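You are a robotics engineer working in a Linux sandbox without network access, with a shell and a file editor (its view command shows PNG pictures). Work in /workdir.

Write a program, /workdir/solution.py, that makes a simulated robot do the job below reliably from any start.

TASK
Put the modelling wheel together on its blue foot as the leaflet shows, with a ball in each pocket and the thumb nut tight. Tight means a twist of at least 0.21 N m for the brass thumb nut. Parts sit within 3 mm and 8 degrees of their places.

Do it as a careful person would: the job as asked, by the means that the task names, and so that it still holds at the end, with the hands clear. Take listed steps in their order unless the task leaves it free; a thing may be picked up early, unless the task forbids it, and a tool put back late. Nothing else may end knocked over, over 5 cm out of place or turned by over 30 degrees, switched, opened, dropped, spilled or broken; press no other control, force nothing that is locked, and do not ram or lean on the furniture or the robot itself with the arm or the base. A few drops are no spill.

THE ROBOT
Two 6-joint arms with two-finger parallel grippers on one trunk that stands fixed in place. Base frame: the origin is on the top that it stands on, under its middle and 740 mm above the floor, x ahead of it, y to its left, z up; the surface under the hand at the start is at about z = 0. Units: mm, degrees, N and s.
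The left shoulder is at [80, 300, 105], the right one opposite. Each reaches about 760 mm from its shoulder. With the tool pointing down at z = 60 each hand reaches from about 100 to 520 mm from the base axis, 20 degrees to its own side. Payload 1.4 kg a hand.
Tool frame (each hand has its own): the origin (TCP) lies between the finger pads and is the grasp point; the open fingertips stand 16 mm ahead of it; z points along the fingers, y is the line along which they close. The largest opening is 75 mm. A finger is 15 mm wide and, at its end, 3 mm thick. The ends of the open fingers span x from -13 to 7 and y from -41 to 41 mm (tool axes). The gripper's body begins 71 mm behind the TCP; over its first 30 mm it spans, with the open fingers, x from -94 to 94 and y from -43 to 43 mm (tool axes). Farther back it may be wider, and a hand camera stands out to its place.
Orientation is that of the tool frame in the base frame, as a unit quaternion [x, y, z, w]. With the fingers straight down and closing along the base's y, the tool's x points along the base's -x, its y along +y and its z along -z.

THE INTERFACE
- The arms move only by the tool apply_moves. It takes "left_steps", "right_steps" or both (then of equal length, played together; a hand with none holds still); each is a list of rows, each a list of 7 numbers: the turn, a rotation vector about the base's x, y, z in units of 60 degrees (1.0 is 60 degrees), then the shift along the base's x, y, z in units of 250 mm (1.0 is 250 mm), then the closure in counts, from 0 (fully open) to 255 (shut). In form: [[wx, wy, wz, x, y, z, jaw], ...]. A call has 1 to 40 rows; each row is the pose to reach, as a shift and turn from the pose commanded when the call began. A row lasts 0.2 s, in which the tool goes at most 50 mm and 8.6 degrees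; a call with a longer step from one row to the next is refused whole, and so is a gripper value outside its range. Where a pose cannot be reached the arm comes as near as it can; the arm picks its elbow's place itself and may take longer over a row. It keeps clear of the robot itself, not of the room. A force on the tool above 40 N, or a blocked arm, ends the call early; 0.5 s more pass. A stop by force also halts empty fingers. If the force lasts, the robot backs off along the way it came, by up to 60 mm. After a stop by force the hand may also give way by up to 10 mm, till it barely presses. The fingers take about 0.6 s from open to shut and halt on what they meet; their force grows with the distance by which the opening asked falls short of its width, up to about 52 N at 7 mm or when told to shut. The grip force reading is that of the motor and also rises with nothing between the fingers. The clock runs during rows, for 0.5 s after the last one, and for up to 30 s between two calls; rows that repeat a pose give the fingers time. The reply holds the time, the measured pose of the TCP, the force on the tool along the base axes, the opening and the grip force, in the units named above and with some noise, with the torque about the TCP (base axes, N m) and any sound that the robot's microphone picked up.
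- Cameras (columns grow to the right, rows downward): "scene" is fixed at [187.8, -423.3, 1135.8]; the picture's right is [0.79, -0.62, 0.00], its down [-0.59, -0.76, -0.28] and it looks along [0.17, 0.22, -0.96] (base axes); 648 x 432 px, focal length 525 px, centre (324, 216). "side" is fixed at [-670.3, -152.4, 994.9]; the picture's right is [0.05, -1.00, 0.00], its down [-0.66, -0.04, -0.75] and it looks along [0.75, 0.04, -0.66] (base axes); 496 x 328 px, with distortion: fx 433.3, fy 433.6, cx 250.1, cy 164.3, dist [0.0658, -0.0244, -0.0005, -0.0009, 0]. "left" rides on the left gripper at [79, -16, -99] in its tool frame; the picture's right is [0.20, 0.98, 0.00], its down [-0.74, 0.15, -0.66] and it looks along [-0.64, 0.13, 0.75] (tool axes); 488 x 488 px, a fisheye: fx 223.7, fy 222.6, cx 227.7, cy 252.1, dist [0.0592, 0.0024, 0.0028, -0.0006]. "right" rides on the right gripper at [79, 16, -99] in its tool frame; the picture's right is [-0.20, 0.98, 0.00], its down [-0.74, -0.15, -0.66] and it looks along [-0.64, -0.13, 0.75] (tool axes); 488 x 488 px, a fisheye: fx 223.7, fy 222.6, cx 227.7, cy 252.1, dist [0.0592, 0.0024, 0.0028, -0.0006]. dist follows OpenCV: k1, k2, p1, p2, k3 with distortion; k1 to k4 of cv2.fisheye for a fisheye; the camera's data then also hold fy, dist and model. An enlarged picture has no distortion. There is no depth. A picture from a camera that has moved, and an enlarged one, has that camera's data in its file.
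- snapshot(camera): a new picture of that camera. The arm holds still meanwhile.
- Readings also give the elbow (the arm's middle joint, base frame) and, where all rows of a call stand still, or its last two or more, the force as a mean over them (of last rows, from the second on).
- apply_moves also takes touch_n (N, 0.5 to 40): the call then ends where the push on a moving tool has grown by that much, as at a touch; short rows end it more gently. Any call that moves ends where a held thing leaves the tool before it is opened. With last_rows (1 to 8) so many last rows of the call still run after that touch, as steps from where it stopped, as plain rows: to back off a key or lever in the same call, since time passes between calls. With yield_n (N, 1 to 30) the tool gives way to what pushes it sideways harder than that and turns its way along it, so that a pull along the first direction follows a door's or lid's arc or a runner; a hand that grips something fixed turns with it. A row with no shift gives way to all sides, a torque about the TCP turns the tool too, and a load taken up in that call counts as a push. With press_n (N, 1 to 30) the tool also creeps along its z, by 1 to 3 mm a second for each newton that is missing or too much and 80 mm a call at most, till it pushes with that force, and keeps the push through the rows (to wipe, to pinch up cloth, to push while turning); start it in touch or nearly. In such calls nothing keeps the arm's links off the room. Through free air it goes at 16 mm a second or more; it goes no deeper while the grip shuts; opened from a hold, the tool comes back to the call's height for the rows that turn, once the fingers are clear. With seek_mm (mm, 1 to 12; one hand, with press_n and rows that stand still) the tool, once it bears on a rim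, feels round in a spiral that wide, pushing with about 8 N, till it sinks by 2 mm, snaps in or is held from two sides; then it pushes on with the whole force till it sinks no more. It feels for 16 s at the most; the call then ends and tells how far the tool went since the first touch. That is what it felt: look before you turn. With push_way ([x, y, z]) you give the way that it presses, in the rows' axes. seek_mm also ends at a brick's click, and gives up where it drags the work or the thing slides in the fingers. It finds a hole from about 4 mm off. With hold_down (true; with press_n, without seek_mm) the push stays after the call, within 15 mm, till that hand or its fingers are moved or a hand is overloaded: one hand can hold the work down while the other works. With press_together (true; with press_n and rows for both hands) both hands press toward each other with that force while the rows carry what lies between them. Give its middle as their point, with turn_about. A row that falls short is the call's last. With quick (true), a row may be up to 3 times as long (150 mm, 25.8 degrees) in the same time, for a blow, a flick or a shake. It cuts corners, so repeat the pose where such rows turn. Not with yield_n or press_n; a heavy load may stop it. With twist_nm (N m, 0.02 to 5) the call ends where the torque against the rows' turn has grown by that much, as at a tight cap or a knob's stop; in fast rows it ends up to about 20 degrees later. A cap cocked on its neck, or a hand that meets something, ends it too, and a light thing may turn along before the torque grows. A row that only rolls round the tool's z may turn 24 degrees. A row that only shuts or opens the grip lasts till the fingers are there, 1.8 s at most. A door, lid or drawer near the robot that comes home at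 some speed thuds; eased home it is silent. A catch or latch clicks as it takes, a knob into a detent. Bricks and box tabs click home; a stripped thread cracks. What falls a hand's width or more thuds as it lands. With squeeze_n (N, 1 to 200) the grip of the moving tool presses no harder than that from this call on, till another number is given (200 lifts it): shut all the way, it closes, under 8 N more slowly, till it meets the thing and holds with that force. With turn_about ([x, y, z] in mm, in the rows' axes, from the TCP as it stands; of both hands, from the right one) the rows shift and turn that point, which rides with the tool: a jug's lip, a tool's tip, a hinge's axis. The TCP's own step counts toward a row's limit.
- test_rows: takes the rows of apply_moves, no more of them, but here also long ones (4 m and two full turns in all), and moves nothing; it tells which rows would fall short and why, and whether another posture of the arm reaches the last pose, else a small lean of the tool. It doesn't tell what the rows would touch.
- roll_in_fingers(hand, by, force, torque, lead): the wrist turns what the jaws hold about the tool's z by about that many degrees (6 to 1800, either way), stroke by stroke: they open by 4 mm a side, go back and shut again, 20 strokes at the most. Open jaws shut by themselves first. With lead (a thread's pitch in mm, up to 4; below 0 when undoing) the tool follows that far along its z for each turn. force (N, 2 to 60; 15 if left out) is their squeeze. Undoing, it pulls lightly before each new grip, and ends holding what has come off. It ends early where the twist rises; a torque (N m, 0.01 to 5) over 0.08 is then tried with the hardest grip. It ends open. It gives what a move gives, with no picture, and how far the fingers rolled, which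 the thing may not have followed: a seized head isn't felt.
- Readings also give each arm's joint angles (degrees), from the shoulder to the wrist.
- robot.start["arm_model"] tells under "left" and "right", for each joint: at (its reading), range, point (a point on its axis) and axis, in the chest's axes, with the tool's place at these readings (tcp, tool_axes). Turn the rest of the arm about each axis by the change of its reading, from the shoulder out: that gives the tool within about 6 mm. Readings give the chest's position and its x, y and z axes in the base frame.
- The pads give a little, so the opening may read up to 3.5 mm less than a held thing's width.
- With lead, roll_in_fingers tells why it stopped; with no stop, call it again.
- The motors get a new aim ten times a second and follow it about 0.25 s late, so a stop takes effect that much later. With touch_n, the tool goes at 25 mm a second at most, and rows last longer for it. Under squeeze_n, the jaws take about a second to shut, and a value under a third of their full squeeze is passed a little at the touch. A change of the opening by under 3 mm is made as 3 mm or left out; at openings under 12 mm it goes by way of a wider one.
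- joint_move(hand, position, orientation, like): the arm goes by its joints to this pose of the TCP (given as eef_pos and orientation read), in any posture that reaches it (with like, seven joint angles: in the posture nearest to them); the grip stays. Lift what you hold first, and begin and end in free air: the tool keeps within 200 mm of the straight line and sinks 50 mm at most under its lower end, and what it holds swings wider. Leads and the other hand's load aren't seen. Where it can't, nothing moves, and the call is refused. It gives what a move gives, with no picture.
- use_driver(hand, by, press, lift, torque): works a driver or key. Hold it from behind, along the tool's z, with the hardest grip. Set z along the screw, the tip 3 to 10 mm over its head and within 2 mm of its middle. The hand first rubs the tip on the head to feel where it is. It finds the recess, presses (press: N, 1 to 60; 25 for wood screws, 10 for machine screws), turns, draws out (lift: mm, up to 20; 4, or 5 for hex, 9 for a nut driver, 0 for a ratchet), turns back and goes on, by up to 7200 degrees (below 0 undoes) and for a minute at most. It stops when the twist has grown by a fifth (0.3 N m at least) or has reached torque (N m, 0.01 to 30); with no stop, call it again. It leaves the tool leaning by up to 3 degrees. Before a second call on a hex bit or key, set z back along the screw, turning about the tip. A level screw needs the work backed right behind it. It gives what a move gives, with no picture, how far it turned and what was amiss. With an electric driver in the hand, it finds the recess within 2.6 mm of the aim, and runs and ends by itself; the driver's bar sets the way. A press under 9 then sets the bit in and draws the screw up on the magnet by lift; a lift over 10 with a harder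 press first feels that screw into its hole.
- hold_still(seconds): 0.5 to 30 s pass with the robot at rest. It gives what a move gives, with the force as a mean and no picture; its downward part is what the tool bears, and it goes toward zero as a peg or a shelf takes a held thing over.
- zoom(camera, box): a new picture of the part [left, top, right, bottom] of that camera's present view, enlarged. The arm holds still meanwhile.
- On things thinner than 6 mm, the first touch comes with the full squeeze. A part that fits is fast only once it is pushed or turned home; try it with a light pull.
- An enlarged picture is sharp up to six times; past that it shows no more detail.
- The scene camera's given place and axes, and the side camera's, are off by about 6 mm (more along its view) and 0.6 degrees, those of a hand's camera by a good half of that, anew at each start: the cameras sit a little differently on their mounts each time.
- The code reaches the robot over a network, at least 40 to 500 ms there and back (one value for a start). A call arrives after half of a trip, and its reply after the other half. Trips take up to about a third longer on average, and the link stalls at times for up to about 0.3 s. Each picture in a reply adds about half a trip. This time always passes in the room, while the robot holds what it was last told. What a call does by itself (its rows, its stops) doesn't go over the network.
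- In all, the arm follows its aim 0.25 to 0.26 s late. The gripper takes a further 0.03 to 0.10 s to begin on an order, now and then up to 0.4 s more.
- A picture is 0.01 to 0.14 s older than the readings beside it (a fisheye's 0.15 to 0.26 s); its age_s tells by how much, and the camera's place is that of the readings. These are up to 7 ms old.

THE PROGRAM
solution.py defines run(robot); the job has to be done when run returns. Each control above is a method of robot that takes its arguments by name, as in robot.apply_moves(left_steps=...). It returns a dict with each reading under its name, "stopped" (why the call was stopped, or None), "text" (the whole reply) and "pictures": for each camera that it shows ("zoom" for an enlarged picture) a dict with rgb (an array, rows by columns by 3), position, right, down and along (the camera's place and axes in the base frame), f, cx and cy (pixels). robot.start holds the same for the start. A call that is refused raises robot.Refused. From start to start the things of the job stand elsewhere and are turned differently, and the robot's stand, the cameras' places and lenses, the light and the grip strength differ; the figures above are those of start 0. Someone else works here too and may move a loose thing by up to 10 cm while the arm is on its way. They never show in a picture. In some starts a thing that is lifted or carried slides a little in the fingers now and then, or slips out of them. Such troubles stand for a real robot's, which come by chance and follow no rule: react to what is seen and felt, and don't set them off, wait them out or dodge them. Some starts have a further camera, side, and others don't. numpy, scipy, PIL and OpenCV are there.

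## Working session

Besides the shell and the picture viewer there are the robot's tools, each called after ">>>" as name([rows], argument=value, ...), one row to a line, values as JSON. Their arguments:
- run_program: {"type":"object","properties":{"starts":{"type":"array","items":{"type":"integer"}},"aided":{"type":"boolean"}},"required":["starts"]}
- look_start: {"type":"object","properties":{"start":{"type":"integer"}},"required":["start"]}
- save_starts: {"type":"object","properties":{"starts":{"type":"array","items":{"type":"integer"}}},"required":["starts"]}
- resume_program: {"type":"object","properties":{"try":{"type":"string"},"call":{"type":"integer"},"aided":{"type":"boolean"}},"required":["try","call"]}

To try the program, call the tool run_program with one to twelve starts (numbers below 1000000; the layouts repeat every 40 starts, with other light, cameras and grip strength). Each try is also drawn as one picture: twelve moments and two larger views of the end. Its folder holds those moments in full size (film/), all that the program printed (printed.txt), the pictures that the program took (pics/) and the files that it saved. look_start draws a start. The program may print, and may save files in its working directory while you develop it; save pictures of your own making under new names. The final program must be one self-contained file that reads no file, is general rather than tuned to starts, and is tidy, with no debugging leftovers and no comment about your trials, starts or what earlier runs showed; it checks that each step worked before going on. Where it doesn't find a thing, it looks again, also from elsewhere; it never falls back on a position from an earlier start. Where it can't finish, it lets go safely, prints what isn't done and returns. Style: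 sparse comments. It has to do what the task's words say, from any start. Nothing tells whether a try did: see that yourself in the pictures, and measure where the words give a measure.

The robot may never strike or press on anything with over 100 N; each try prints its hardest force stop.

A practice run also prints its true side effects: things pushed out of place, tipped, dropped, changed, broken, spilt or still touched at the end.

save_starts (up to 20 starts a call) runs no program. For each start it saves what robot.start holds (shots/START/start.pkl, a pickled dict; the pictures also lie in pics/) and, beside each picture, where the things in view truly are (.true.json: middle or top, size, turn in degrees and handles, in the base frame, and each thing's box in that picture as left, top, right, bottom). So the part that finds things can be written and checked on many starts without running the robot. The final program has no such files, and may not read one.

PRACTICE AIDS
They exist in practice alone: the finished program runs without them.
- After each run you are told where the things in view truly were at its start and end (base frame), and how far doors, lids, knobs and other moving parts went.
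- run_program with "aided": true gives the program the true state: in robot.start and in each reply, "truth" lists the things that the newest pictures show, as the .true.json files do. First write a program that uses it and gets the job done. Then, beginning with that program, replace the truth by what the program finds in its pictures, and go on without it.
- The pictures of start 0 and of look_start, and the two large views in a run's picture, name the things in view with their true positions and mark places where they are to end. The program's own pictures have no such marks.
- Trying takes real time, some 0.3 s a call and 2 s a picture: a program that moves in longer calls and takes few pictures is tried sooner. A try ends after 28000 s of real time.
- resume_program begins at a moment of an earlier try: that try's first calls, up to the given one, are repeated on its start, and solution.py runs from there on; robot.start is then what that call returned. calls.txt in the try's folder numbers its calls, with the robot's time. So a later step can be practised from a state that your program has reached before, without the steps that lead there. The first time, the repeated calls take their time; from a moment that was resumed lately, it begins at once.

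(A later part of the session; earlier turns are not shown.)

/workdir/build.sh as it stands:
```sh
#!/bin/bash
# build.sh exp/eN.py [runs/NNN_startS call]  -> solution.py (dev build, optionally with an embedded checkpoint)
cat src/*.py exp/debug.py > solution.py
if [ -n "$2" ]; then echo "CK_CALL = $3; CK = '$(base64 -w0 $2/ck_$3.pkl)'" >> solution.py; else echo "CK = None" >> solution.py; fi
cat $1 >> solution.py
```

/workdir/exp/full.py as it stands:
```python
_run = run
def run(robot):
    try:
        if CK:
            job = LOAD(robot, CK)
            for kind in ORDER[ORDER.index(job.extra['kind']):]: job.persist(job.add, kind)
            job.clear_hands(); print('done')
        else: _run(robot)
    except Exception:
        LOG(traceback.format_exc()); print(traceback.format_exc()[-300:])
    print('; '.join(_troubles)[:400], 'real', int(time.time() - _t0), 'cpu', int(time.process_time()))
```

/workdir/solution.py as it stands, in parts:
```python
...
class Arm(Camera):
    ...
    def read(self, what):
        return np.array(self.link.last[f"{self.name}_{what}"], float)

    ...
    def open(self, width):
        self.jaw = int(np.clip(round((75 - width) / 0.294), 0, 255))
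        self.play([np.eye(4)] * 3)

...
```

```bash
cd /workdir && cat src/e_rig.py src/f_plan.py
```

```text
# ---------------------------------------------------------------- moving and looking

CLEAR = 16.0
BENCH = np.array([330.0, -40.0, 0.0])


def folded(arm, heading, reach=200, lean=8):
    """Joints of an arm that is drawn in, above everything on the table."""
    return ik(arm.name, pose(MOUNT[arm.name] + turn("z", heading) @ [reach, 0, 150 + lean], tool_axes(heading, lean)))


def within_limits(q):
    return np.clip(q, LIMITS[:, 0] + 0.02, LIMITS[:, 1] - 0.02)


def capsule_hull(a, b, r):
    ball = np.vstack([ring(1.05, 0, 8), ring(0.75, 0.75, 8), ring(0.75, -0.75, 8)]) * (r + 8)
    return np.vstack([a + ball, b + ball])


def mileage(arm, qs, mm_per_degree):
    tools = [fk(arm.name, q) for q in qs]
    steps = [apart(A, B) for A, B in zip(tools, tools[1:])]
    return np.cumsum([0] + [max(mm, degrees * mm_per_degree, 1e-3) for mm, degrees in steps])


def along(qs, at, where):
    return np.column_stack([np.interp(where, at, joint) for joint in np.transpose(qs)])


class Rig:
    """Both arms and all cameras, moving and looking among the things of the world."""

    def __init__(self, robot):
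        self.link, self.world, self.sightings = Link(robot), World(), []
        self.arms = [Arm(self.link, hand) for hand in HANDS]
        self.cameras = [Camera(self.link, name) for name in ("scene", "side") if name in robot.start["pictures"]]
        self.first_postures = [arm.q for arm in self.arms]
        self.known_arms, self.mirages, self.random = [], [], np.random.default_rng(0)

    def other(self, arm):
        return self.arms[arm is self.arms[0]]

    def room(self, arm, qs, opening, load=None, steep=1.0, alone=False):
        """Room left in each posture (rows) to each obstacle (columns); alone, the other arm is only its base.
        The robot keeps clear of itself by its readings, so its own parts count both as read and as they are."""
        hand, other, body = arm.hand_points(opening, load), self.other(arm), []
        for chain, margin in ((Arm.frames_as_read, 2), (Arm.frames, -4)):
            P, own, neighbour = [], [], other.capsules(chain(other, other.q))[:1 if alone else None]
            for F in (chain(arm, q) for q in qs):
                capsules = arm.capsules(F)
                middles, radii = beads(capsules[2:])
                P.append(np.vstack([middles, apply(F[-1], hand)]))
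                r = np.r_[radii, np.zeros(len(hand))]
                own.append(capsule_room(P[-1][18:], r[18:], capsules[:2]).min() - 5)
            P = np.array(P)
            body.append([own, trunk_room(P, r).min(1) - margin,
                         capsule_room(P[:, 2::3], r[2::3], neighbour).min(1) - 15])
        gaps = [steep * (P[..., 2] - r)]
        gaps += [thing.room(P, r, steep) - 5 * (thing.kind == "leaflet") for thing in self.world.things]
        if self.world.wall:
            gaps.append(self.world.wall[1] - P @ self.world.wall[0] - r)
        return np.column_stack([*np.min(body, 0)] + [gap.min(1) for gap in gaps])

    def detours(self, arm, start, goal):
        ends = [arm.frames(q)[-1] for q in (start, goal)]

        def raised(T, z):
            return within_limits(arm.joints(shifted(T, UP * max(z - T[2, 3], 0))))

        yield []
        top = max(T[2, 3] for T in ends)
        for z in (top, top + 25, top + 55, 175):
            yield [raised(T, z) for T in ends]
        high = [raised(T, 150) for T in ends]
        drawn = [np.r_[q[0], folded(arm, 0)[1:5], q[5]] for q in (start, goal)]
        for vias in (drawn[:1], drawn[1:], drawn):
            yield vias
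            yield [high[0], *vias, high[1]]
        for _ in range(40):
            first, second = (within_limits(q + self.random.normal(0, [0.2, 0.25, 0.2, 0.2, 0.1, 0.5])) for q in high)
            yield [first, second]
            yield [first, *drawn, second]

    def route(self, arm, goal):
        """Joint postures from here to the goal that keep clear, or near the ends no less clear than these."""
        start, opening = arm.q, arm.opening
        first, last = self.room(arm, [start, goal], opening, arm.load()) - 2
        least, best = 8.0, None
        for vias in self.detours(arm, start, goal):
            corners = [start, *vias, goal]
            at = mileage(arm, corners, 2)
            s = np.linspace(0, at[-1], 3 + int(at[-1] / 12))
            path = along(corners, at, s)
            needed = np.minimum(CLEAR, np.minimum(first + 0.12 * s[:, None], last + 0.12 * s[::-1, None]))
            lack = np.max(needed - self.room(arm, path, opening, arm.load()))
            if lack <= 0:
                return path
            if lack < least:
                least, best = lack, path
        if best is None:
            raise Trouble(f"no free way for the {arm.name} arm")
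        return best

    def go(self, arm, goal, opening=None):
        path = self.route(arm, goal)
        pace = 26 if arm.held else 36
        at = mileage(arm, path, pace / 7)
        n = int(at[-1] / pace) + 4
        speed = np.minimum(np.minimum(np.arange(1, n + 1), np.arange(n, 0, -1)), 3)
        qs = along(path, at, np.r_[0, np.cumsum(speed), speed.sum()] * at[-1] / speed.sum())
        arm.play([fk(arm.name, q) for q in qs])
        if apart(fk(arm.name, arm.q), fk(arm.name, goal))[0] > 15:
            raise Trouble(f"the {arm.name} arm did not arrive")
        if opening is not None and abs(opening - arm.opening) > 2:
            arm.open(opening)

    def covers(self, camera, but=None, q=None):
        """Hulls of what can hide things from a camera."""
        capsules, hulls = list(POST), []
        for arm in self.arms:
            if arm is camera:
                hulls += arm.covers(arm.frames(arm.q if q is None else q)[-1], arm.held is not but)
            else:
                hulls += arm.covers(arm.tool)
                capsules += arm.capsules(arm.frames(arm.q))
        if camera in self.cameras:
            hulls += [capsule_hull(*capsule) for capsule in capsules]
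        return hulls

    def park(self, arm):
        """Draw an arm in and turn it away from the bench, to where it hides least from the scene camera."""
        eye, bench = self.cameras[0].eye()[:3, 3], BENCH + spread(340, 40)
        rays = bench + np.linspace(0, 0.6, 16)[:, None, None] * (eye - bench)

        def cost(heading):
            q = folded(arm, heading)
            hidden = np.mean(capsule_room(rays, 10, arm.capsules(arm.frames(q))).min(0) < 0)
            tight = max(CLEAR - self.room(arm, [q], 75, arm.load()).min(), 0)
            return hidden + tight - min(abs(heading - bearing(arm.name, BENCH)), 110) / 600

        q = folded(arm, min(range(-120, 121, 20), key=cost))
        if np.abs(q - arm.q).max() > 0.1:
            self.go(arm, q)

    def note(self, camera, view, thing, fit):
        """Take a fit into the calibration; gives the thing's pose as this picture has it."""
        if thing.kind in ("collar", "nut"):
            fit.T = self.world.right_way_up(thing, fit.T)
        floor = min(self.world.floor(fit.p + spread(10, 10), thing.kind), key=lambda z: abs(z - fit.p[2]))
        flat = tilt_of(fit.T) < 4 and abs(fit.p[2] - floor) < 5 or thing.kind in ("foot", "board", "leaflet")
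        depth = 1.5 if thing.shape.sphere else 0.3
        fresh = Mark(upright(fit.T, floor), [99, 99, depth, 0.15, 0.15, 30]) if flat else Mark(fit.T, [99] * 6)
        same = flat and thing.mark and np.allclose(thing.mark.sigma, fresh.sigma)
        sighting = Sighting(camera, view, fit, thing.shape.radius, thing.mark if same else fresh)
        self.sightings.append(sighting)
        adjust(self.sightings)
        if apart(sighting.T, sighting.mark.T)[0] > (8 if camera in self.cameras else 4):
            sighting.mark = fresh
            adjust(self.sightings)
        thing.mark = sighting.mark
        for known in [thing, *self.world.things]:
            known.T = known.mark.T if known.mark else known.T
        view.C = camera.eye()
        if not flat:
            return sighting.T
        wobble = 0.01 if thing.shape.sphere else 0.25
        return refine(view, thing.shape, sighting.T, [9, 9, depth + 0.5, wobble, wobble, 8],
                      upright(sighting.T, floor), 1.0).T

    def look(self, camera, thing, span=12):
        """Measure a thing anew; None if it is not where it was."""
        view = camera.view(np.vstack(thing.shape.hulls(thing.T, span + 10)), self.covers(camera))
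        sure, fit = examine(view, thing, self.world.floor, span)
        return self.note(camera, view, thing, fit) if sure > 0.6 else None

    def sees(self, camera, thing, q=None):
        """The share of a thing's edges that a camera would see."""
        edges = apply(thing.T, thing.shape.edges(apply(inv(thing.T), camera.eye(q)[:3, 3]))[0])
        return camera.would_show(edges, self.covers(camera, q=q), q).mean()

    def get_to_know(self, arm):
        """Calibrate an arm by looking at the wheel's foot from postures that differ widely."""
        if arm in self.known_arms:
            return
        foot, postures = self.world.one("foot"), []
        self.review(foot)
        toward = bearing(arm.name, foot.p)
        for _ in range(300):
            heading, reach, z, spin, pitch = self.random.uniform([-40, 190, 135, -90, -5], [40, 400, 190, 90, 35])
            p = MOUNT[arm.name] + turn("z", toward + heading) @ [reach, 0, z]
            q = ik(arm.name, pose(p, tool_axes(toward + heading + spin, pitch)))
            if (slack(q).min() > 3 and arm.frame(foot.p + ring(115), q)[1].all() and self.sees(arm, foot, q) > 0.85
                    and self.room(arm, [q], 75).min() > 28):
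                postures.append(q)
        visited, fingers, seen = [], False, 0
        while postures and seen < 5 and len(visited) < 12:
            postures.sort(key=lambda q: min((norm((q - v) * [2, 2, 2, 2, 2, 1]) for v in visited),
                                            default=-norm(q[4:])))
            visited.append(postures.pop())
            self.go(arm, visited[-1])
            fingers = fingers or arm.find_fingers()
            view = arm.view(np.vstack(foot.shape.hulls(foot.T, 25 if seen else 55)), self.covers(arm))
            doubt = 1.5 if seen else 3.5
            guesses = [pose(foot.p + UP * z, rot(w)) for z in (-3 * doubt, 0, 3 * doubt)
                       for w in np.radians(spread(2 * doubt, doubt))]
            fits = search(view, foot.shape, guesses, spread(18 * doubt, 2.5), [60, 60, 20, 5, 5, 5], 6)
            if fits and belief(view, foot, fits[0]) > 0.7:
                self.note(arm, view, foot, fits[0])
                seen += 1
        if seen < 3 or not fingers:
            raise Trouble(f"the {arm.name} arm could not be calibrated")
        self.known_arms.append(arm)

    def sweep(self, camera, wanted, centre, span, least=0.69, atop=False):
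        """Search a region with one camera, with atop also on top of the known things.
        wanted tells how many things of each kind should be known."""
        world = self.world
        for group, width in (([k for k in wanted if k not in SMALL], 900), ([k for k in wanted if k in SMALL], 185)):
            kinds = [kind for kind in group if len(world.all(kind)) < wanted[kind]]
            todo = centre * np.array([1, 1, 0]) + spread(span, 30)
            todo = todo[camera.would_show(todo, self.covers(camera)) & world.open_table(todo)]
            found = []
            while kinds and len(todo) > 2:
                first = todo[np.linalg.norm(todo - centre, axis=1).argmin()]
                aim = todo[np.linalg.norm(todo - first, axis=1) < width].mean(0)
                others = [hull for thing in world.things if thing.kind != "board" and width < 900 and not atop
                          for hull in thing.shape.hulls(thing.T, 3) if camera.frame(hull)[1].any()]
                view = camera.view(aim + spread(width, width / 12), self.covers(camera) + others)
                done = view.shows(todo[:, None] + ring(30, 0, 4)).all(1)
                todo = todo[~done & (np.linalg.norm(todo - aim, axis=1) > width - 35)]
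                for kind in kinds:
                    spots = world.spots(kind, centre, span)
                    for sure, fit in detect(view, kind, spots, world.floor, 12 if kind == "ball" else 6):
                        refuted = sum(t.kind == kind and t.finder is camera and norm(t.p - fit.p) < 20
                                      for t in self.mirages)
                        found.append((sure - 0.12 * refuted, kind, view, fit))
            for sure, kind, view, fit in sorted(found, key=lambda m: -m[0] * m[3].seen ** 0.4):
                thing = Thing(kind, fit.T, camera)
                crowded = any(t.kind != "board" and t.room(thing.middle) < 5 for t in world.things)
                if sure > least and not crowded and len(world.all(kind)) < wanted[kind]:
                    self.note(camera, view, thing, fit)
                    world.things.append(thing)
        return all(len(world.all(kind)) >= count for kind, count in wanted.items())

    def find(self, wanted, centre, span):
        """Search until the wanted things are known: with the fixed cameras, then with the arms placed otherwise."""
        if self.sweep(self.cameras[0], wanted, centre, span):
            return True
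        for camera in self.cameras[1:]:
            for thing in self.world.things:
                if thing.kind not in SMALL and camera.would_show(thing.p + ring(60), self.covers(camera)).all():
                    self.look(camera, thing, 35)
            if self.sweep(camera, wanted, centre, span):
                return True
        for offset in (0, -50, 50):
            for arm in sorted(self.arms, key=lambda arm: norm(centre - MOUNT[arm.name])):
                q = folded(arm, np.clip(bearing(arm.name, centre) + offset, -130, 130), 230, 20)
                if self.room(arm, [q], 75).min() < CLEAR or not self.world.wall:
                    continue
                if self.world.one("foot"):
                    self.get_to_know(arm)
                self.go(arm, q, 75)
                if any(self.sweep(camera, wanted, centre, span) for camera in (self.cameras[0], arm)):
                    return True
                self.park(arm)
        return any(self.sweep(camera, wanted, centre, span, 0.5) for camera in self.cameras)

    def review(self, thing):
        """Check with the scene camera that a thing has not been moved, and follow it if it has."""
        scene, world = self.cameras[0], self.world
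        if self.sees(scene, thing) < 0.6 or self.look(scene, thing) is not None:
            return
        if thing.kind == "foot":
            self.look(scene, thing, 120)
            return
        wanted = {thing.kind: len(world.all(thing.kind))}
        world.things.remove(thing)
        if not self.sweep(scene, wanted, thing.p, 140):
            world.things.append(thing)

    def find_wall(self):
        """The leaflet stands with its back to the wall, which lies beyond where the arms have been."""
        leaflet = self.world.one("leaflet")
        normal = leaflet.T[:3, 1]
        bodies = [beads(arm.capsules(arm.frames(q))) for arm, q in zip(self.arms, self.first_postures)]
        self.world.wall = normal, max(leaflet.p @ normal + 100, *(np.max(P @ normal + r) + 5 for P, r in bodies))


# ---------------------------------------------------------------- choosing grasps

# width across the grip, and heights on the part that the fingertips stay above
GRIPS = {"cage": (32, [7]), "ball": (20, [0, 4]), "plate": (40, [8.5]), "collar": (28, [0, 3.5]),
         "nut": (30.6, [0.5, 5]), "top": (26.6, [58, 72])}
PAD = np.array([1.0, 0.0, 11.0])
PITCHES = (0, 8, 16, 24, 32, 38, 44, 52, 60, 66, 72, 84, 96, 108, 120, 132)
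SPINS = range(0, 360, 15)
HOVER, ABOVE = 50.0, SPINDLE_TOP + 11


def grasp(kind, floor, spin, pitch):
    """The tool's pose in a part's frame, with the pads across its diameter; a ball may lie nearer their corner."""
    R = tool_axes(spin, pitch)
    if kind == "ball":
        return pose(10 * UP - R @ (PAD + floor * np.array([-0.9, 0, 0.5])), R)
    return pose(UP * (floor + 2.2 + 5 * abs(R[2, 2]) + 5.8 * abs(R[2, 0])) - R @ PAD, R)


def lean_of(T):
    return angle(T[:3, 2], -UP)


def strain(q):
    """How awkward a posture is."""
    spare = slack(q)
    return np.inf if spare.min() < 1 else 3 * np.sum(np.maximum(1 - spare / 14, 0) ** 2) + q[4] ** 2 + q[5] ** 2 / 6


def settings(shape, grip, p, tilts=(0,)):
    """Tool poses, with their tilts, that rest a held part on p; it may be tilted about the line of the grip."""
    grip = inv(grasp("ball", 0, 0, 0)) if shape.sphere else grip
    for tilt in tilts:
        a = np.radians(tilt)
        rise = shape.radius if shape.sphere else shape.radius * abs(np.sin(a)) + shape.height / 2 * np.cos(a)
        for spin in SPINS:
            R = turn("z", spin) @ rot(grip[1, :3] * a)
            yield pose(p + UP * rise - R[:, 2] * shape.height / 2, R) @ inv(grip), tilt


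def carried(T, old, new):
    """T moved along with an axis that goes from the old pose to the new."""
    return pose(new[:3, 3], swing(old[:3, 2], new[:3, 2])) @ pose(-old[:3, 3]) @ T


def alike(A, B, within):
    """Whether two round parts' poses differ by less than so many mm and degrees."""
    return norm(A[:3, 3] - B[:3, 3]) < within and angle(A[:3, 2], B[:3, 2]) < within


class Choice:
    def __init__(self, cost=np.inf, arm=None, T=None, opening=None, style=None):
        self.cost, self.arm, self.T, self.opening, self.style = cost, arm, T, opening, style

    def __bool__(self):
        return bool(self.cost < np.inf)

    def __lt__(self, other):
        return self.cost < other.cost


class Planner(Rig):
    """Chooses how to take a part so that it can be put on the wheel, or else put down within better reach."""

    def __init__(self, robot):
        super().__init__(robot)
        self.pockets, self.filled = POCKETS, np.zeros(6, bool)
        self.failed, self.upside_down = [], False

    @property
    def wheel(self):
        return self.world.one("foot")

    @property
    def main(self):
        return min(self.arms, key=lambda arm: norm(MOUNT[arm.name] - self.wheel.p))

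    def crowding(self, choice, rise):
        """The cost of the obstacles near a tool pose and the way down to it."""
        qs = [choice.arm.joints(shifted(choice.T, h * UP)) for h in (0, 0.3 * rise, rise)]
        room = self.room(choice.arm, qs, choice.opening, steep=4, alone=choice.arm is not self.main).min(0)
        return 8 * np.sum(np.maximum(1 - room / 8, 0) ** 2) if room.min() > 0.5 else np.inf

    def cheapest(self, choices, rise, later=lambda choice: 0):
        """The best of some tool poses, each of which is approached from rise mm above."""
        ranked, best = [], Choice()
        for choice in choices:
            if lean_of(choice.T) < 91:
                qs = [choice.arm.joints(shifted(choice.T, h * UP)) for h in (0, rise)]
                choice.cost += max(strain(q) for q in qs) + ((lean_of(choice.T) - 6) / 30) ** 2
                ranked.append(choice)
        for choice in sorted(ranked):
            if not choice < best:
                break
            choice.cost += self.crowding(choice, rise)
            if choice < best:
                choice.cost += later(choice)
                best = min(best, choice)
        return best

    def onto_wheel(self, arm, kind, grip):
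        shape, opening, seat = SHAPES[kind], GRIPS[kind][0] + 8, self.wheel.p + UP * SEAT[kind]
        if kind == "ball":
            away = unit(self.wheel.p - MOUNT[self.main.name]) / 44
            return min(self.cheapest([Choice(1 - self.pockets[i] @ away, arm, T, opening, i) for T, _ in
                                      settings(shape, grip, seat + self.pockets[i] + 5 * UP, range(-45, 46, 15))], 40)
                       for i in range(6) if not self.filled[i])
        if arm is not self.main or self.upside_down:
            return Choice()
        return self.cheapest([Choice(0, arm, T, opening) for T, _ in settings(shape, grip, seat)],
                             ABOVE - SEAT[kind])

    def free_spots(self, kind, near):
        """Bare places within easy reach of the main arm, the best first."""
        mount, radius = MOUNT[self.main.name], SHAPES[kind].radius
        P = mount + spread(430, 20)
        reach = np.linalg.norm(P - mount, axis=1)
        inward = (P - mount) @ self.world.wall[0] - radius
        room = np.min([trunk_room(P)] + [thing.room(P + UP * 4) for thing in self.world.things], 0) - radius
        cost = (np.linalg.norm(P - near, axis=1) + 2 * np.abs(reach - 300) + 8 * np.maximum(45 - room, 0)
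                + 0.5 * np.linalg.norm(P - self.wheel.p, axis=1))
        cost[(room < 15) | (inward < 40) | (reach < 170 + radius / 2) | ~self.world.open_table(P)] = np.inf
        spots = []
        while cost.min() < np.inf and len(spots) < 8:
            spots.append(P[cost.argmin()])
            cost[np.linalg.norm(P - spots[-1], axis=1) < 70] = np.inf
        return spots

    def onto_table(self, arm, kind, grip, near):
        """How to put a part down. A ring may be tilted so that it settles flat, or else stood on its edge,
        which for a nut that is upside down is halfway to the right way up."""
        tilts = (0, 15, 30, 45) + (54, 62, 90) * (kind != "ball") if kind in SMALL else (0,)
        costs = {side * tilt: (kind != "ball") * (tilt / 24) ** 2 for tilt in tilts for side in (1, -1)}
        if self.upside_down:
            costs = {-90: 0, -82: 2, 82: 2, 90: 0}
        for p in self.free_spots(kind, near):
            choice = self.cheapest([Choice(costs[tilt], arm, T, GRIPS[kind][0] + 10, p)
                                    for T, tilt in settings(SHAPES[kind], grip, p, costs)], 35)
            if choice:
                return choice
        return Choice()

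    def needs_relay(self, arm, kind, grip, near):
        """Whether a part held so is better put down and taken anew, and the cost of the better way."""
        direct = self.onto_wheel(arm, kind, grip)
        cost = direct.cost + (kind != "ball") * (lean_of(inv(grip)) / 30) ** 2
        relay = 4 + self.onto_table(arm, kind, grip, near).cost if cost > 5 else np.inf
        return relay < cost or not direct, min(cost, relay)

    def difficulty(self, thing):
        return sum(apart(failed.T, thing.T)[0] < 25 for failed in self.failed), norm(thing.p - self.wheel.p)

    def plan(self, thing):
        """The best grasp, unlike those that have failed on this thing."""
        kind, (width, floors), known = thing.kind, GRIPS[thing.kind], {}

        def later(choice):
            arm, (floor, pitch) = choice.arm, (0, 0) if kind == "ball" else choice.style
            if (arm, floor, pitch) not in known:
                known[arm, floor, pitch] = self.needs_relay(arm, kind, inv(grasp(kind, floor, 0, pitch)), thing.p)[1]
            return known[arm, floor, pitch]

        choices = [Choice(2.5 * (arm is not self.main) + 0.8 * (floor > floors[0]), arm,
                          thing.T @ grasp(kind, floor, spin, pitch), width + spare, (floor, pitch))
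                   for arm in self.arms if norm(MOUNT[arm.name] - thing.p) < 800 for floor in floors
                   for spin in SPINS for pitch in {*PITCHES, *np.negative(PITCHES)} for spare in (16, 9)]
        for choice, failed in itertools.product(choices, self.failed):
            mm, degrees = apart(choice.T, failed.T)
            choice.cost += (choice.arm is failed.arm and mm < 45) * (0.7 + 1.2 * np.exp(-(degrees / 35) ** 2))
        return self.cheapest(choices, HOVER, later)

    def plan_pinch(self, top):
        """A nearly level pinch on the top's knob; a slight roll keeps the hand's camera off the table."""
        arm = min(self.arms, key=lambda arm: norm(MOUNT[arm.name] - top.p))
        choices = []
        for lean, roll, short in itertools.product(range(66, 91, 3), range(-30, 31, 10), (0, 3, 6)):
            R = tool_axes(bearing(arm.name, top.p), lean, roll)
            T = pose(top.p + 78 * UP - R @ (PAD + short * UP), R)
            choices.append(Choice(abs(roll) / 20 + short / 2, arm, T, 50))
        return self.cheapest(choices, 8)
```

```bash
cd /workdir && cat src/g_job.py; cat exp/debug.py
```

```text
# ---------------------------------------------------------------- taking parts and putting them down

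class Handler(Planner):
    def __init__(self, robot):
        super().__init__(robot)
        self.lost_at = BENCH

    def use(self, arm):
        self.park(self.other(arm))
        self.get_to_know(arm)

    def on_spindle(self, camera, kind):
        """The pose of a part on the spindle, at whatever height; None if it is not there."""
        part, travel = Thing(kind, pose(self.wheel.p + UP * SEAT[kind])), SPINDLE_TOP - SEAT[kind]
        hulls = part.shape.hulls(part.T, 14) + part.shape.hulls(shifted(part.T, travel * UP))
        view = camera.view(np.vstack(hulls), self.covers(camera))
        guesses = [part.T @ pose(R=turn("z", a)) for a in range(0, 60 if kind == "cage" else 1, 6)]
        shifts = np.vstack([spread(4, part.shape.grain) + UP * h for h in np.arange(0, travel + 2, 2)])
        fits = search(view, part.shape, guesses, shifts, [2, 2, 4, 2, 2, 8], 8, True)
        LOG_SPINDLE(view, part, fits)
        there = fits and belief(view, part, fits[0]) > 0.5 and norm((fits[0].p - part.p)[:2]) < 7
        return fits[0].T if there else None

    def threaded(self, thing):
        return thing is not self.wheel and norm((thing.p - self.wheel.p)[:2]) < 12

    def measure(self, arm, thing, span):
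        seen = self.on_spindle(arm, thing.kind) if self.threaded(thing) else self.look(arm, thing, span)
        if seen is None:
            if thing is not self.wheel:
                self.world.things.remove(thing)
                self.mirages.append(thing)
                self.lost_at = thing.p
            raise Trouble(f"the {thing.kind} is not where it was")
        return seen

    def draw_near(self, top):
        """Slide the top closer by its knob when it stands too far off for a good grasp."""
        plan, planned = self.plan_pinch(top), top.T
        if not plan:
            raise Trouble("the top is out of reach", 4)
        arm, inward = plan.arm, unit(MOUNT[plan.arm.name] - top.p)
        self.use(arm)
        self.go(arm, arm.joints(shifted(plan.T, 45 * (UP + inward))), plan.opening)
        T = shifted(plan.T, (self.measure(arm, top, 16) - planned)[:3, 3] + 8 * UP)
        if apart(T, plan.T)[0] < 16:
            arm.settle(shifted(T, 15 * inward + 10 * UP), 3)
            arm.settle(T, 1.5)
            arm.shut(20)
            arm.shift(70 * inward, 6)
            arm.open(plan.opening)
            top.T, top.mark = shifted(top.T, 60 * inward), None
            arm.shift(60 * UP + 20 * inward)
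            self.measure(arm, top, 25)

    def approach(self, thing):
        """Hover over a thing until a close look bears the planned grasp out; gives it with the thing's pose."""
        for _ in range(8):
            if thing.kind == "top" and min(norm(mount - thing.p) for mount in MOUNT.values()) > 670:
                self.draw_near(thing)
                continue
            plan, planned = self.plan(thing), thing.T
            if plan and plan.arm not in self.known_arms:
                self.use(plan.arm)
                continue
            self.failed.append(plan or Choice(T=planned))
            if not plan:
                raise Trouble(f"there is no way to take the {thing.kind}", 2)
            arm, crowding = plan.arm, self.crowding(plan, HOVER)
            self.use(arm)
            self.go(arm, arm.joints(shifted(plan.T, HOVER * UP)), plan.opening)
            seen = self.measure(arm, thing, 16)
            plan.T = carried(plan.T, planned, seen)
            if alike(seen, planned, 8) and self.crowding(plan, HOVER) < crowding + 1.5:
                return plan, seen
            self.failed.pop()
        raise Trouble(f"the {thing.kind} does not stay in its place")

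    def take(self, thing):
        plan, first = self.approach(thing)
        arm = plan.arm
        rise = UP * (9 + max(hull[:, 2].max() for hull in thing.shape.hulls(first)) - apply(plan.T, PAD)[2])
        arm.line(shifted(plan.T, rise))
        seen = first if thing.shape.sphere else self.measure(arm, thing, 6)
        if not alike(seen, first, 10):
            raise Trouble(f"the {thing.kind} lies otherwise than it seemed")
        T = carried(plan.T, first, seen)
        arm.settle(shifted(T, rise), 1.5, 2)
        for _ in range(3):
            arm.line(T, 5, touch_n=10)
            if arm.tool[2, 3] < T[2, 3] + 4:
                break
        else:
            raise Trouble(f"the fingers did not get down to the {thing.kind}")
        arm.settle(T, 1.0)
        arm.shut()
        if abs(arm.opening + 1 - GRIPS[thing.kind][0]) > 4:
            arm.open(max(plan.opening, arm.opening + 8))
            raise Trouble(f"the {thing.kind} was missed")
        self.world.things.remove(thing)
        self.failed.pop()
        arm.held, arm.grip = thing, inv(T) @ seen
        arm.shift(UP * (ABOVE - thing.p[2] if self.threaded(thing) else 30), 8)
        return arm

    def check_grip(self, arm):
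        """Measure how the part lies in the fingers now."""
        thing, T = arm.held, arm.tool @ arm.grip
        if arm.opening < GRIPS[thing.kind][0] - 9:
            raise Trouble(f"the {thing.kind} slipped out")
        view = arm.view(np.vstack(thing.shape.hulls(T, 16)), self.covers(arm, thing))
        wobble = 0.01 if thing.shape.sphere else 4
        shifts = spread(10, thing.shape.grain)[:, [0, 2, 1]] @ arm.tool[:3, :3].T
        for tilts in ([0], range(-30, 31, 4)):
            guesses = [arm.tool @ pose(PAD, turn("y", a)) @ pose(-PAD) @ arm.grip for a in tilts]
            fits = search(view, thing.shape, guesses, shifts, [3, 3, 3, wobble, wobble, 5], 5, True)
            if fits and fits[0].quality > 0.6:
                arm.grip = inv(arm.tool) @ fits[0].T
            if thing.shape.sphere or fits and fits[0].quality > 0.75:
                break
        LOG_GRIP(view, arm, T, fits)

    def let_go(self, arm, rise):
        arm.open(GRIPS[arm.held.kind][0] + 9)
        arm.held, self.lost_at = None, arm.tool[:3, 3]
        arm.shift(rise * UP)

    def set_down(self, arm):
        thing = arm.held
        plan = self.onto_table(arm, thing.kind, arm.grip, thing.p)
        if not plan:
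            raise Trouble(f"there is no place to put the {thing.kind} down")
        self.go(arm, arm.joints(shifted(plan.T, 25 * UP)))
        if not arm.line(shifted(plan.T, 5 * UP), 5, touch_n=7):
            arm.line(shifted(plan.T, -0.5 * UP), 2, touch_n=5)
        T = plan.T @ arm.grip @ (thing.shape.flip if self.upside_down else pose())
        on_edge, self.upside_down = tilt_of(T) > 75 and not thing.shape.sphere, False
        self.let_go(arm, 40)
        self.world.things.append(Thing(thing.kind, T if on_edge else pose(plan.style)))

    def fetch(self, kind):
        """Get a part into a hand that can put it on the wheel, by way of the table if need be."""
        arm = next((arm for arm in self.arms if arm.held), None)
        for _ in range(4):
            if arm is None:
                self.park(self.other(self.main))
                if not self.world.all(kind) and not self.find({kind: 1}, self.lost_at, 450):
                    raise Trouble(f"no {kind} was found", 7)
                arm = self.take(min(self.world.all(kind), key=self.difficulty))
            self.check_grip(arm)
            if not self.needs_relay(arm, kind, arm.grip, arm.held.p)[0]:
                return arm
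            self.set_down(arm)
            arm = None
        raise Trouble(f"no good grip on the {kind} was found")

    def withdraw(self, arm):
        """After a mishap: find out whether the hand still holds its part, and lift it clear."""
        if arm.held:
            arm.shut()
            if arm.opening < GRIPS[arm.held.kind][0] - 9:
                arm.held, self.lost_at = None, arm.tool[:3, 3]
        lowest = apply(arm.tool, arm.hand_points(arm.opening, arm.load()))[:, 2].min()
        for rise in np.arange(ABOVE - lowest, 3, -10):
            if slack(arm.joints(shifted(arm.tool, rise * UP))).min() > 0:
                arm.shift(rise * UP, 8)
                return


# ---------------------------------------------------------------- the job

ORDER = ("cage", "ball", "plate", "collar", "nut", "top")
NUT_GRIP = inv(grasp("nut", 1.5, 0, 0))
SHOULDER, THREAD_START, THREAD_PITCH = 67.0, 83.0, 1.25


class Job(Handler):
    def __init__(self, robot):
        super().__init__(robot)
        self.fitted, self.tight = [], False

    def find_room(self):
        """Until the wall is known the arms only draw in and turn toward the middle."""
        for turns in ((0, 0), (35, 0), (0, -35)):
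            for arm, q, more in zip(self.arms, self.first_postures, turns):
                self.go(arm, folded(arm, np.degrees(q[0]) + more))
            if any(self.sweep(camera, {"leaflet": 1}, BENCH, 620) for camera in self.cameras):
                break
        if not self.find({"leaflet": 1}, BENCH, 620):
            raise Trouble("the leaflet was not found", 5)
        self.find_wall()

    def survey(self):
        if not self.world.wall:
            self.find_room()
        for arm in self.arms:
            self.park(arm)
        self.look(self.cameras[0], self.world.one("leaflet"), 110)
        self.find_wall()
        if not self.find({"board": 1, "foot": 1}, BENCH, 620):
            raise Trouble("the foot or the board of parts was not found", 7)
        self.find({"plate": 1, "top": 1, "cage": 1}, self.wheel.p, 700)
        self.lost_at = self.world.one("board").p
        self.find({"nut": 1, "collar": 1, "ball": 6}, self.lost_at, 440)

    def restack(self, kind=None, on=True):
        """Record that a part is, or is not, on the wheel."""
        self.fitted = [k for k in self.fitted if k != kind] + [kind] * bool(kind and on)
        self.wheel.shape, self.wheel.mark = stack(self.fitted, self.pockets, self.filled), None
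        self.wheel.T = pose(self.wheel.p)

    def lookout(self, arm, T):
        """The posture nearest a pose from which the hand's camera sees a good share of the wheel."""
        for least, d in itertools.product((0.45, 0.3, 0.15), sorted(spread(190, 24), key=norm)):
            q = within_limits(arm.joints(shifted(T, d + UP * min(norm(d), 8))))
            if self.sees(arm, self.wheel, q) > least and self.room(arm, [q], arm.opening, arm.load()).min() > 6:
                return q
        raise Trouble("the wheel cannot be seen")

    def stand_over_wheel(self):
        arm, heading, height = self.main, bearing(self.main.name, self.wheel.p), self.wheel.shape.height
        self.use(arm)
        T = pose(self.wheel.p + turn("z", heading) @ [25, 0, height + 42], tool_axes(heading, (height - 75) / 3))
        self.go(arm, self.lookout(arm, T), 75)

    def look_at_pockets(self, camera):
        """Measure the pockets' places and see which are filled; gives the places as this picture has them."""
        cage = Thing("cage", pose(self.wheel.p + UP * SEAT["cage"], swing(POCKETS[0], self.pockets[0])))
        view = camera.view(np.vstack(cage.shape.hulls(cage.T, 20)), self.covers(camera))
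        sure, fit = examine(view, cage, self.world.floor, 12, may_lean=False)
        if sure < 0.45:
            raise Trouble("the cage is not where it was")
        T = self.note(camera, view, cage, fit)
        states = np.array([read_pocket(view, T, centre) for centre in POCKETS])
        self.filled = np.where(states < 0, self.filled, states > 0)
        self.pockets, self.wheel.T = (apply(T, POCKETS) - T[:3, 3]) * [1, 1, 0], pose(cage.p - UP * SEAT["cage"])
        self.restack()
        LOG('pockets', states)
        return apply(T, POCKETS)

    def drop_ball(self, arm):
        plan = self.onto_wheel(arm, "ball", arm.grip)
        self.go(arm, arm.joints(shifted(plan.T, 25 * UP)))
        pocket = self.look_at_pockets(arm)[plan.style]
        if self.filled[plan.style]:
            raise Trouble("the pocket is taken")
        self.check_grip(arm)
        ball, pad = apply(plan.T @ arm.grip, 10 * UP), apply(plan.T, PAD)
        T = shifted(plan.T, pocket + 14 * UP - [ball[0], ball[1], min(ball[2], pad[2])])
        arm.line(shifted(T, 5 * UP), 6)
        arm.settle(shifted(T, 5 * UP), 1.8, 2)
        arm.settle(T, 1.0, 1)
        self.let_go(arm, 34)
        self.filled[plan.style] = True
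        self.look_at_pockets(arm)
        if not self.filled[plan.style]:
            raise Trouble("the ball missed its pocket")

    def over_wheel(self, arm):
        """Bring the held part just above the spindle; gives the tool's pose for each height of the part."""
        kind = arm.held.kind
        plan = self.onto_wheel(arm, kind, arm.grip)
        spin = (plan.T @ arm.grip)[:3, :3]
        self.go(arm, self.lookout(arm, shifted(plan.T, UP * (ABOVE - SEAT[kind]))))
        wheel = self.measure(arm, self.wheel, 12)

        def at(z):
            return carried(pose(UP * z, spin), pose(), wheel) @ inv(arm.grip)

        self.check_grip(arm)
        self.go(arm, arm.joints(at(ABOVE)))
        arm.line(at(SPINDLE_TOP + 4), 4)
        if self.sees(arm, self.wheel) > (0.3 if kind == "top" else 0.15):
            wheel = self.measure(arm, self.wheel, 6)
        self.check_grip(arm)
        arm.settle(at(SPINDLE_TOP + 2.5), 0.6)
        return at

    def slide_on(self, arm):
        """Lower the part past the spindle's tip and its shoulder; where it catches, lift it and aim a little aside."""
        kind, at = arm.held.kind, self.over_wheel(arm)
        stages = [(ledge - 7, ledge - 3.7) for ledge in (SPINDLE_TOP, SHOULDER) if ledge > SEAT[kind] + 10]
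        stages.append((SEAT[kind] - 0.5, SEAT[kind] + 3.5))
        for goal, passed in [(THREAD_START - 2, THREAD_START + 2.2)] if kind == "nut" else stages:
            for tries, offset in enumerate(np.vstack([np.zeros((3, 3)), ring(1.2, 0, 4), ring(2.2, 0, 7)])):
                if tries:
                    height = goal + arm.tool[2, 3] - at(goal)[2, 3]
                    arm.shift(6 * UP)
                    arm.settle(shifted(at(height + 4.5), offset))
                arm.line(shifted(at(goal), offset), 4, touch_n=7)
                LOG('lower', goal, arm.tool[:3, 3] - at(goal)[:3, 3])
                if arm.tool[2, 3] < at(passed)[2, 3]:
                    break
            else:
                raise Trouble(f"the {kind} does not slide onto the spindle")
        self.restack(kind)
        self.let_go(arm, 25 if kind == "nut" else 48)

    def take_off(self, kind, T):
        self.restack(kind, False)
        self.world.things.append(Thing(kind, T))
        self.take(self.world.things[-1])

    def turning_range(self, centre):
        """The widest run of spins, clockwise, through which the hand can turn the nut."""
        spins = np.arange(360, -361, -8)
        qs = [self.main.joints(pose(centre, turn("z", a)) @ inv(NUT_GRIP)) for a in spins]
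        free = (self.room(self.main, qs, 42, steep=4).min(1) > 3) & [slack(q).min() > 3 for q in qs]
        spins = max(np.split(spins, np.flatnonzero(~free)), key=len)[1:]
        if len(spins) < 8:
            raise Trouble("there is no room to turn the nut")
        return spins

    def pull_tight(self, arm, centre):
        """Turn on in small steps with the hardest grip; tells whether the twist rose well over the one asked."""
        arm.shut()
        twists = [0.0]
        while len(twists) < (24 if max(twists) > 0.1 else 8):
            step = turn("z", -2 if twists[-1] > 0.16 else -3)
            arm.follow([pose(centre, step) @ pose(-centre) @ arm.tool], rest=2)
            twists.append((arm.read("wrist_torque") + np.cross(arm.tool[:3, 3] - centre, arm.read("force")) / 1000)[2])
            LOG('twist', twists[-1])
            if twists[-1] > 0.42 or sum(twist > 0.28 for twist in twists) >= 4:
                return True
        return False

    def tighten(self):
        arm, centre = self.main, self.wheel.p + UP * THREAD_START
        spins, heights, snug = self.turning_range(self.wheel.p + UP * SEAT["nut"]), [], False

        def at(spin, sink=0.0):
            return pose(centre - UP * sink, turn("z", spin)) @ inv(NUT_GRIP)

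        self.upside_down = False
        self.use(arm)
        self.go(arm, arm.joints(at(spins[0], -24)), 42)
        while len(heights) < 8 or heights[-8] - heights[-1] > 0.8:
            nut = self.on_spindle(arm, "nut")
            if nut is None:
                raise Trouble("the nut is not on the spindle")
            centre = nut[:3, 3]
            heights.append(centre[2] - self.wheel.p[2])
            arm.settle(at(spins[0]), 1.0)
            if (snug or len(heights) > 2 and heights[-3] - heights[-1] < 0.4) and heights[-1] < SEAT["nut"] + 2:
                self.tight, snug = self.pull_tight(arm, centre), False
            else:
                arm.shut(35)
                push = 1.0 if heights[-1] > THREAD_START - 1.5 else 0.0
                snug = arm.follow([at(a, push + (spins[0] - a) / 360 * THREAD_PITCH) for a in spins[1:]], twist_nm=0.15)
            arm.open(42)
            if self.tight:
                arm.shift(30 * UP)
                return
            here = np.argmin([apart(arm.tool, at(a))[1] for a in spins])
            arm.follow([at(a) for a in spins[here:0:-2]] + [at(spins[0])], quick=True)
        # a nut that is upside down drops over the thread and spins freely
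        arm.shift(30 * UP)
        self.upside_down = heights[-1] < SEAT["nut"] + 2
        self.take_off("nut", nut)
        raise Trouble("the nut does not screw down", 2)

    def verify(self, kind):
        self.stand_over_wheel()
        if kind == "ball":
            self.look_at_pockets(self.main)
            if not self.filled.all():
                raise Trouble("a pocket is empty")
            return
        T = self.on_spindle(self.main, kind)
        if T is None or abs(T[2, 3] - self.wheel.p[2] - SEAT[kind]) > 2.5 or tilt_of(T) > 5:
            if kind == "nut":
                self.tight = False
            elif T is not None:
                self.take_off(kind, T)
            raise Trouble(f"the {kind} does not sit in its place")
        if kind == "cage":
            self.look_at_pockets(self.main)

    def take_stock(self, kind):
        """After a mishap: clear the view and see where everything is now."""
        scene = self.cameras[0]
        for arm in self.arms:
            self.withdraw(arm)
            self.park(arm)
        if kind in self.fitted:
            self.review(self.wheel)
            self.restack(kind, self.on_spindle(scene, kind) is not None)
        for thing in [thing for thing in self.world.things if thing.kind != "leaflet"]:
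            self.review(thing)
        held = any(arm.held for arm in self.arms)
        if kind == "ball":
            self.look_at_pockets(scene)
        elif not held and self.on_spindle(scene, kind) is not None:
            self.world.things = [thing for thing in self.world.things if thing.kind != kind]
            self.restack(kind)
        for atop in (False, True):
            self.sweep(scene, {kind: self.lacking(kind) - held}, self.lost_at, 150 if atop else 300, atop=atop)

    def lacking(self, kind):
        return 6 - self.filled.sum() if kind == "ball" else int(kind not in self.fitted)

    def add(self, kind):
        while self.lacking(kind):
            (self.drop_ball if kind == "ball" else self.slide_on)(self.fetch(kind))
        if kind == "nut" and not self.tight:
            self.tighten()
        self.verify(kind)

    def persist(self, step, kind=None):
        """Go on with a step after each mishap, from what is found then, until patience runs out."""
        mishaps = 0
        while True:
            try:
                if mishaps and kind:
                    self.take_stock(kind)
                return step(kind) if kind else step()
            except (Trouble, ValueError, RuntimeError) as trouble:
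                mishaps += getattr(trouble, "weight", 2)
                if mishaps > (24 if kind == "ball" else 14):
                    raise Trouble(str(trouble)) from None

    def clear_hands(self):
        for arm in self.arms:
            for step in (self.withdraw, self.set_down, self.park):
                try:
                    if arm.held or step != self.set_down:
                        step(arm)
                except Trouble as trouble:
                    print(f"While clearing the {arm.name} hand: {trouble}")


def run(robot):
    job, todo = Job(robot), list(ORDER)
    try:
        job.persist(job.survey)
        while todo:
            job.persist(job.add, todo[0])
            todo.pop(0)
        print("The wheel is assembled and the nut is tight.")
    except Trouble as trouble:
        print(f"Not done: {', '.join(todo)} ({trouble}).")
    job.clear_hands()


# ---- dev instrumentation
import pickle, time, traceback
np.set_printoptions(precision=1, suppress=True, linewidth=220)
_log = open('log.txt', 'w'); _n = [0, 0, 0]; _t0 = time.time(); CAP = [1400]
def LOG(*a):
    print(f'[{_n[0]}]', *[round(float(x), 2) if isinstance(x, (float, np.floating)) else x for x in a], file=_log, flush=True)
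def _wrap(cls, name):
    def deco(f):
        old = getattr(cls, name); setattr(cls, name, lambda *a, **k: f(old, *a, **k))
    return deco
def SHOW(view, shape, T, tag):
    im = (255 * (view.rgb / 255.) ** .7 * (.75 + .25 * view.free[..., None])).astype(np.uint8)
    for u in model_edges(view, shape, T)[1]: cv2.circle(im, tuple(int(round(a)) for a in np.clip(u, -999, 9999)), 1, (255, 0, 255), -1)
    cv2.putText(im, f'{_n[0]} {tag}', (4, 40), 0, .7, (0, 255, 0), 2); _n[1] += 1
    cv2.imwrite(f'v{_n[0]:04d}_{_n[1]:03d}_{tag.split()[0]}.jpg', im[..., ::-1])
@_wrap(Link, 'call')
def _(old, self, name, **k):
    if time.time() - _t0 > CAP[0]: raise TimeoutError('dev time cap')
    _n[0] += 1; r = old(self, name, **k)
    _n[2] += name == 'zoom'
    if name != 'zoom':
        h = k.get('hand') or ('left' if 'left_steps' in k else 'right'); rows = np.array(k.get(h + '_steps', [[0] * 7]))
        extra = [l for l in r['text'].split('\n') if not l.startswith(('clock', 'left_', 'right_', 'chest', 'right joints', 'left joints'))]
        LOG('   .', h[0], len(rows), rows[-1, 3:6] * 250, int(rows[-1, 6]), {a: b for a, b in k.items() if 'steps' not in a} or '', 'p', np.array(r[h + '_eef_pos']), 'F', np.array(r[h + '_force']), 'tz', r[h + '_wrist_torque'][2], 'w', r[h + '_opening'], 'g', r[h + '_gripper_force'], 't', r['clock'], extra or '')
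    return r
@_wrap(Rig, 'note')
def _(old, self, cam, view, thing, fit):
    SHOW(view, thing.shape, fit.T, f'{thing.kind} {cam.name} {fit.quality:.2f}'); before = thing.p
    T = old(self, cam, view, thing, fit)
    LOG('note', cam.name, thing.kind, 'q', fit.quality, 'seen', fit.seen, 'shift', fit.p - before, 'tilt', tilt_of(fit.T), 'mark', thing.p, 'local', T[:3, 3] - thing.p, tilt_of(T))
    return T
@_wrap(Rig, 'get_to_know')
def _(old, self, arm):
    new = arm not in self.known_arms; old(self, arm)
    if new: LOG('calib', arm.name, arm.x[:3], np.degrees(arm.x[3:18]), arm.x[18:21], np.degrees(arm.x[21:]), 'mount', arm.mount[:3, 3] - camera_mount(arm.name)[:3, 3])
@_wrap(Planner, 'plan')
def _(old, self, thing, *a):
    t = time.process_time(); c = old(self, thing, *a)
    LOG('PLAN', thing.kind, thing.p, *((c.arm.name, c.cost, c.style, c.opening, np.degrees(c.arm.joints(c.T))) if c else ['none']), 'cpu', time.process_time() - t)
    return c
def LOG_GRIP(view, arm, T, fits):
    if not fits: return LOG('grip', 'NO FIT')
    fit = fits[0]; g = inv(arm.tool) @ T; n = inv(arm.tool) @ fit.T
    SHOW(view, arm.held.shape, fit.T, f'held {arm.held.kind} {fit.quality:.2f}')
    LOG('grip', arm.held.kind, 'q', fit.quality, 'seen', fit.seen, 'd', n[:3, 3] - g[:3, 3], np.degrees(rotvec(n[:3, :3] @ g[:3, :3].T)))
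def LOG_SPINDLE(view, part, fits):
    REC(view, 'spindle', kind=part.kind, T=part.T)
    if not fits: return LOG('spindle', part.kind, 'NO FIT')
    fit = fits[0]; SHOW(view, part.shape, fit.T, f'spindle {part.kind} {fit.quality:.2f}')
    LOG('spindle', view.cam, part.kind, 'q', fit.quality, 'b', belief(view, part, fit), 'seen', fit.seen, 'off', fit.p - part.p, 'tilt', tilt_of(fit.T))
@_wrap(Job, 'persist')
def _(old, self, step, kind=None):
    if kind: SAVE(self, kind, kind=kind)
    def logged(f):
        def g(*a):
            try: return f(*a)
            except (ValueError, RuntimeError): LOG('TROUBLE', traceback.format_exc()); _troubles.append(f'{_n[0]}:EXC'); raise
        return g
    old(self, logged(step), kind)
@_wrap(Trouble, '__init__')
def _(old, self, *a):
    LOG('TROUBLE', *a); _troubles.append(f'{_n[0]}:{str(a[0]).split("): ")[-1][:34]}'); old(self, *a)
_troubles = []
import io, zlib, base64
class _P(pickle.Pickler):
    def persistent_id(self, o):
        if isinstance(o, type) and globals().get(o.__name__) is o and o.__module__ == Job.__module__: return 'c' + o.__name__
        if o is self.robot: return 'r'
        if isinstance(o, np.ndarray) and o.dtype == np.uint8 and o.ndim == 3: return 'z' + repr(o.shape)
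        for k, v in SHAPES.items():
            if v is o: return 's' + k
class _U(pickle.Unpickler):
    def persistent_load(self, s):
        return globals()[s[1:]] if s[0] == 'c' else self.robot if s == 'r' else SHAPES[s[1:]] if s[0] == 's' else np.zeros(eval(s[1:]), np.uint8)
def SAVE(job, tag='', **extra):
    b = io.BytesIO(); p = _P(b); p.robot = job.link.robot; job.extra = extra; p.dump(job)
    open(f'ck_{_n[0]}.pkl', 'wb').write(zlib.compress(b.getvalue())); LOG('CHECKPOINT', tag)
def LOAD(robot, data):
    u = _U(io.BytesIO(zlib.decompress(base64.b64decode(data)))); u.robot = robot; job = u.load()
    job.link.last.update({k: v for k, v in robot.start.items() if k != 'pictures'}); _n[0] = CK_CALL
    return job
_views = open('views.pkl', 'wb')
@_wrap(Camera, 'view')
def _(old, self, *a, **k):
    v = old(self, *a, **k); v.index = _n[2] - 1; v.call = _n[0]; v.cam = self.name
    return v
def REC(view, what, **k):
    pickle.dump(dict(k, what=what, index=view.index, call=view.call, cam=view.cam, f=view.f, centre=view.centre, C=view.C, covers=[np.float32(c) for c in view.covers]), _views); _views.flush()
_examine = examine
def examine(view, thing, floors, span, *a, **k):
    r = _examine(view, thing, floors, span, *a, **k)
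    if sys._getframe(1).f_code.co_name != 'detect':
        REC(view, 'examine', kind=thing.kind, T=thing.T, floors=np.unique(floors(thing.middle + spread(20, 10), thing.kind).round()), span=span, sure=r[0])
        if r[0] < (0.7 if k.get('may_lean', True) else 0.55):
            LOG('WEAK', thing.kind, r[0], r[1] and r[1].quality, r[1] and r[1].seen); SHOW(view, thing.shape, r[1].T if r[1] else thing.T, f'weak {thing.kind} {r[0]:.2f}')
    return r
import sys
_true = {}
@_wrap(Link, 'call')
def _(old, self, name, **k):
    r = old(self, name, **k)
    for t in r.get('truth', ()) if name == 'zoom' else ():
        n = t['name'].split()[-1]; c = np.array(t['centre']); seen = _true.setdefault(n, [])
        if seen and (min(norm(c - p) for p in seen) if n == 'ball' else norm(c - seen[-1])) > 2.5 and (n != 'ball' or len(seen) >= 6) and t['foot_top_z'][0] < 21:
            LOG('TRUE', n, c, 'tilt', t['tilt'])
        if n != 'ball' or not seen or min(norm(c - p) for p in seen) > 2.5: seen.append(c)
    return r
```

```bash
cd /workdir && ./build.sh exp/full.py && python -c "import ast;ast.parse(open('solution.py').read())" && echo ok
```

```text
ok
```

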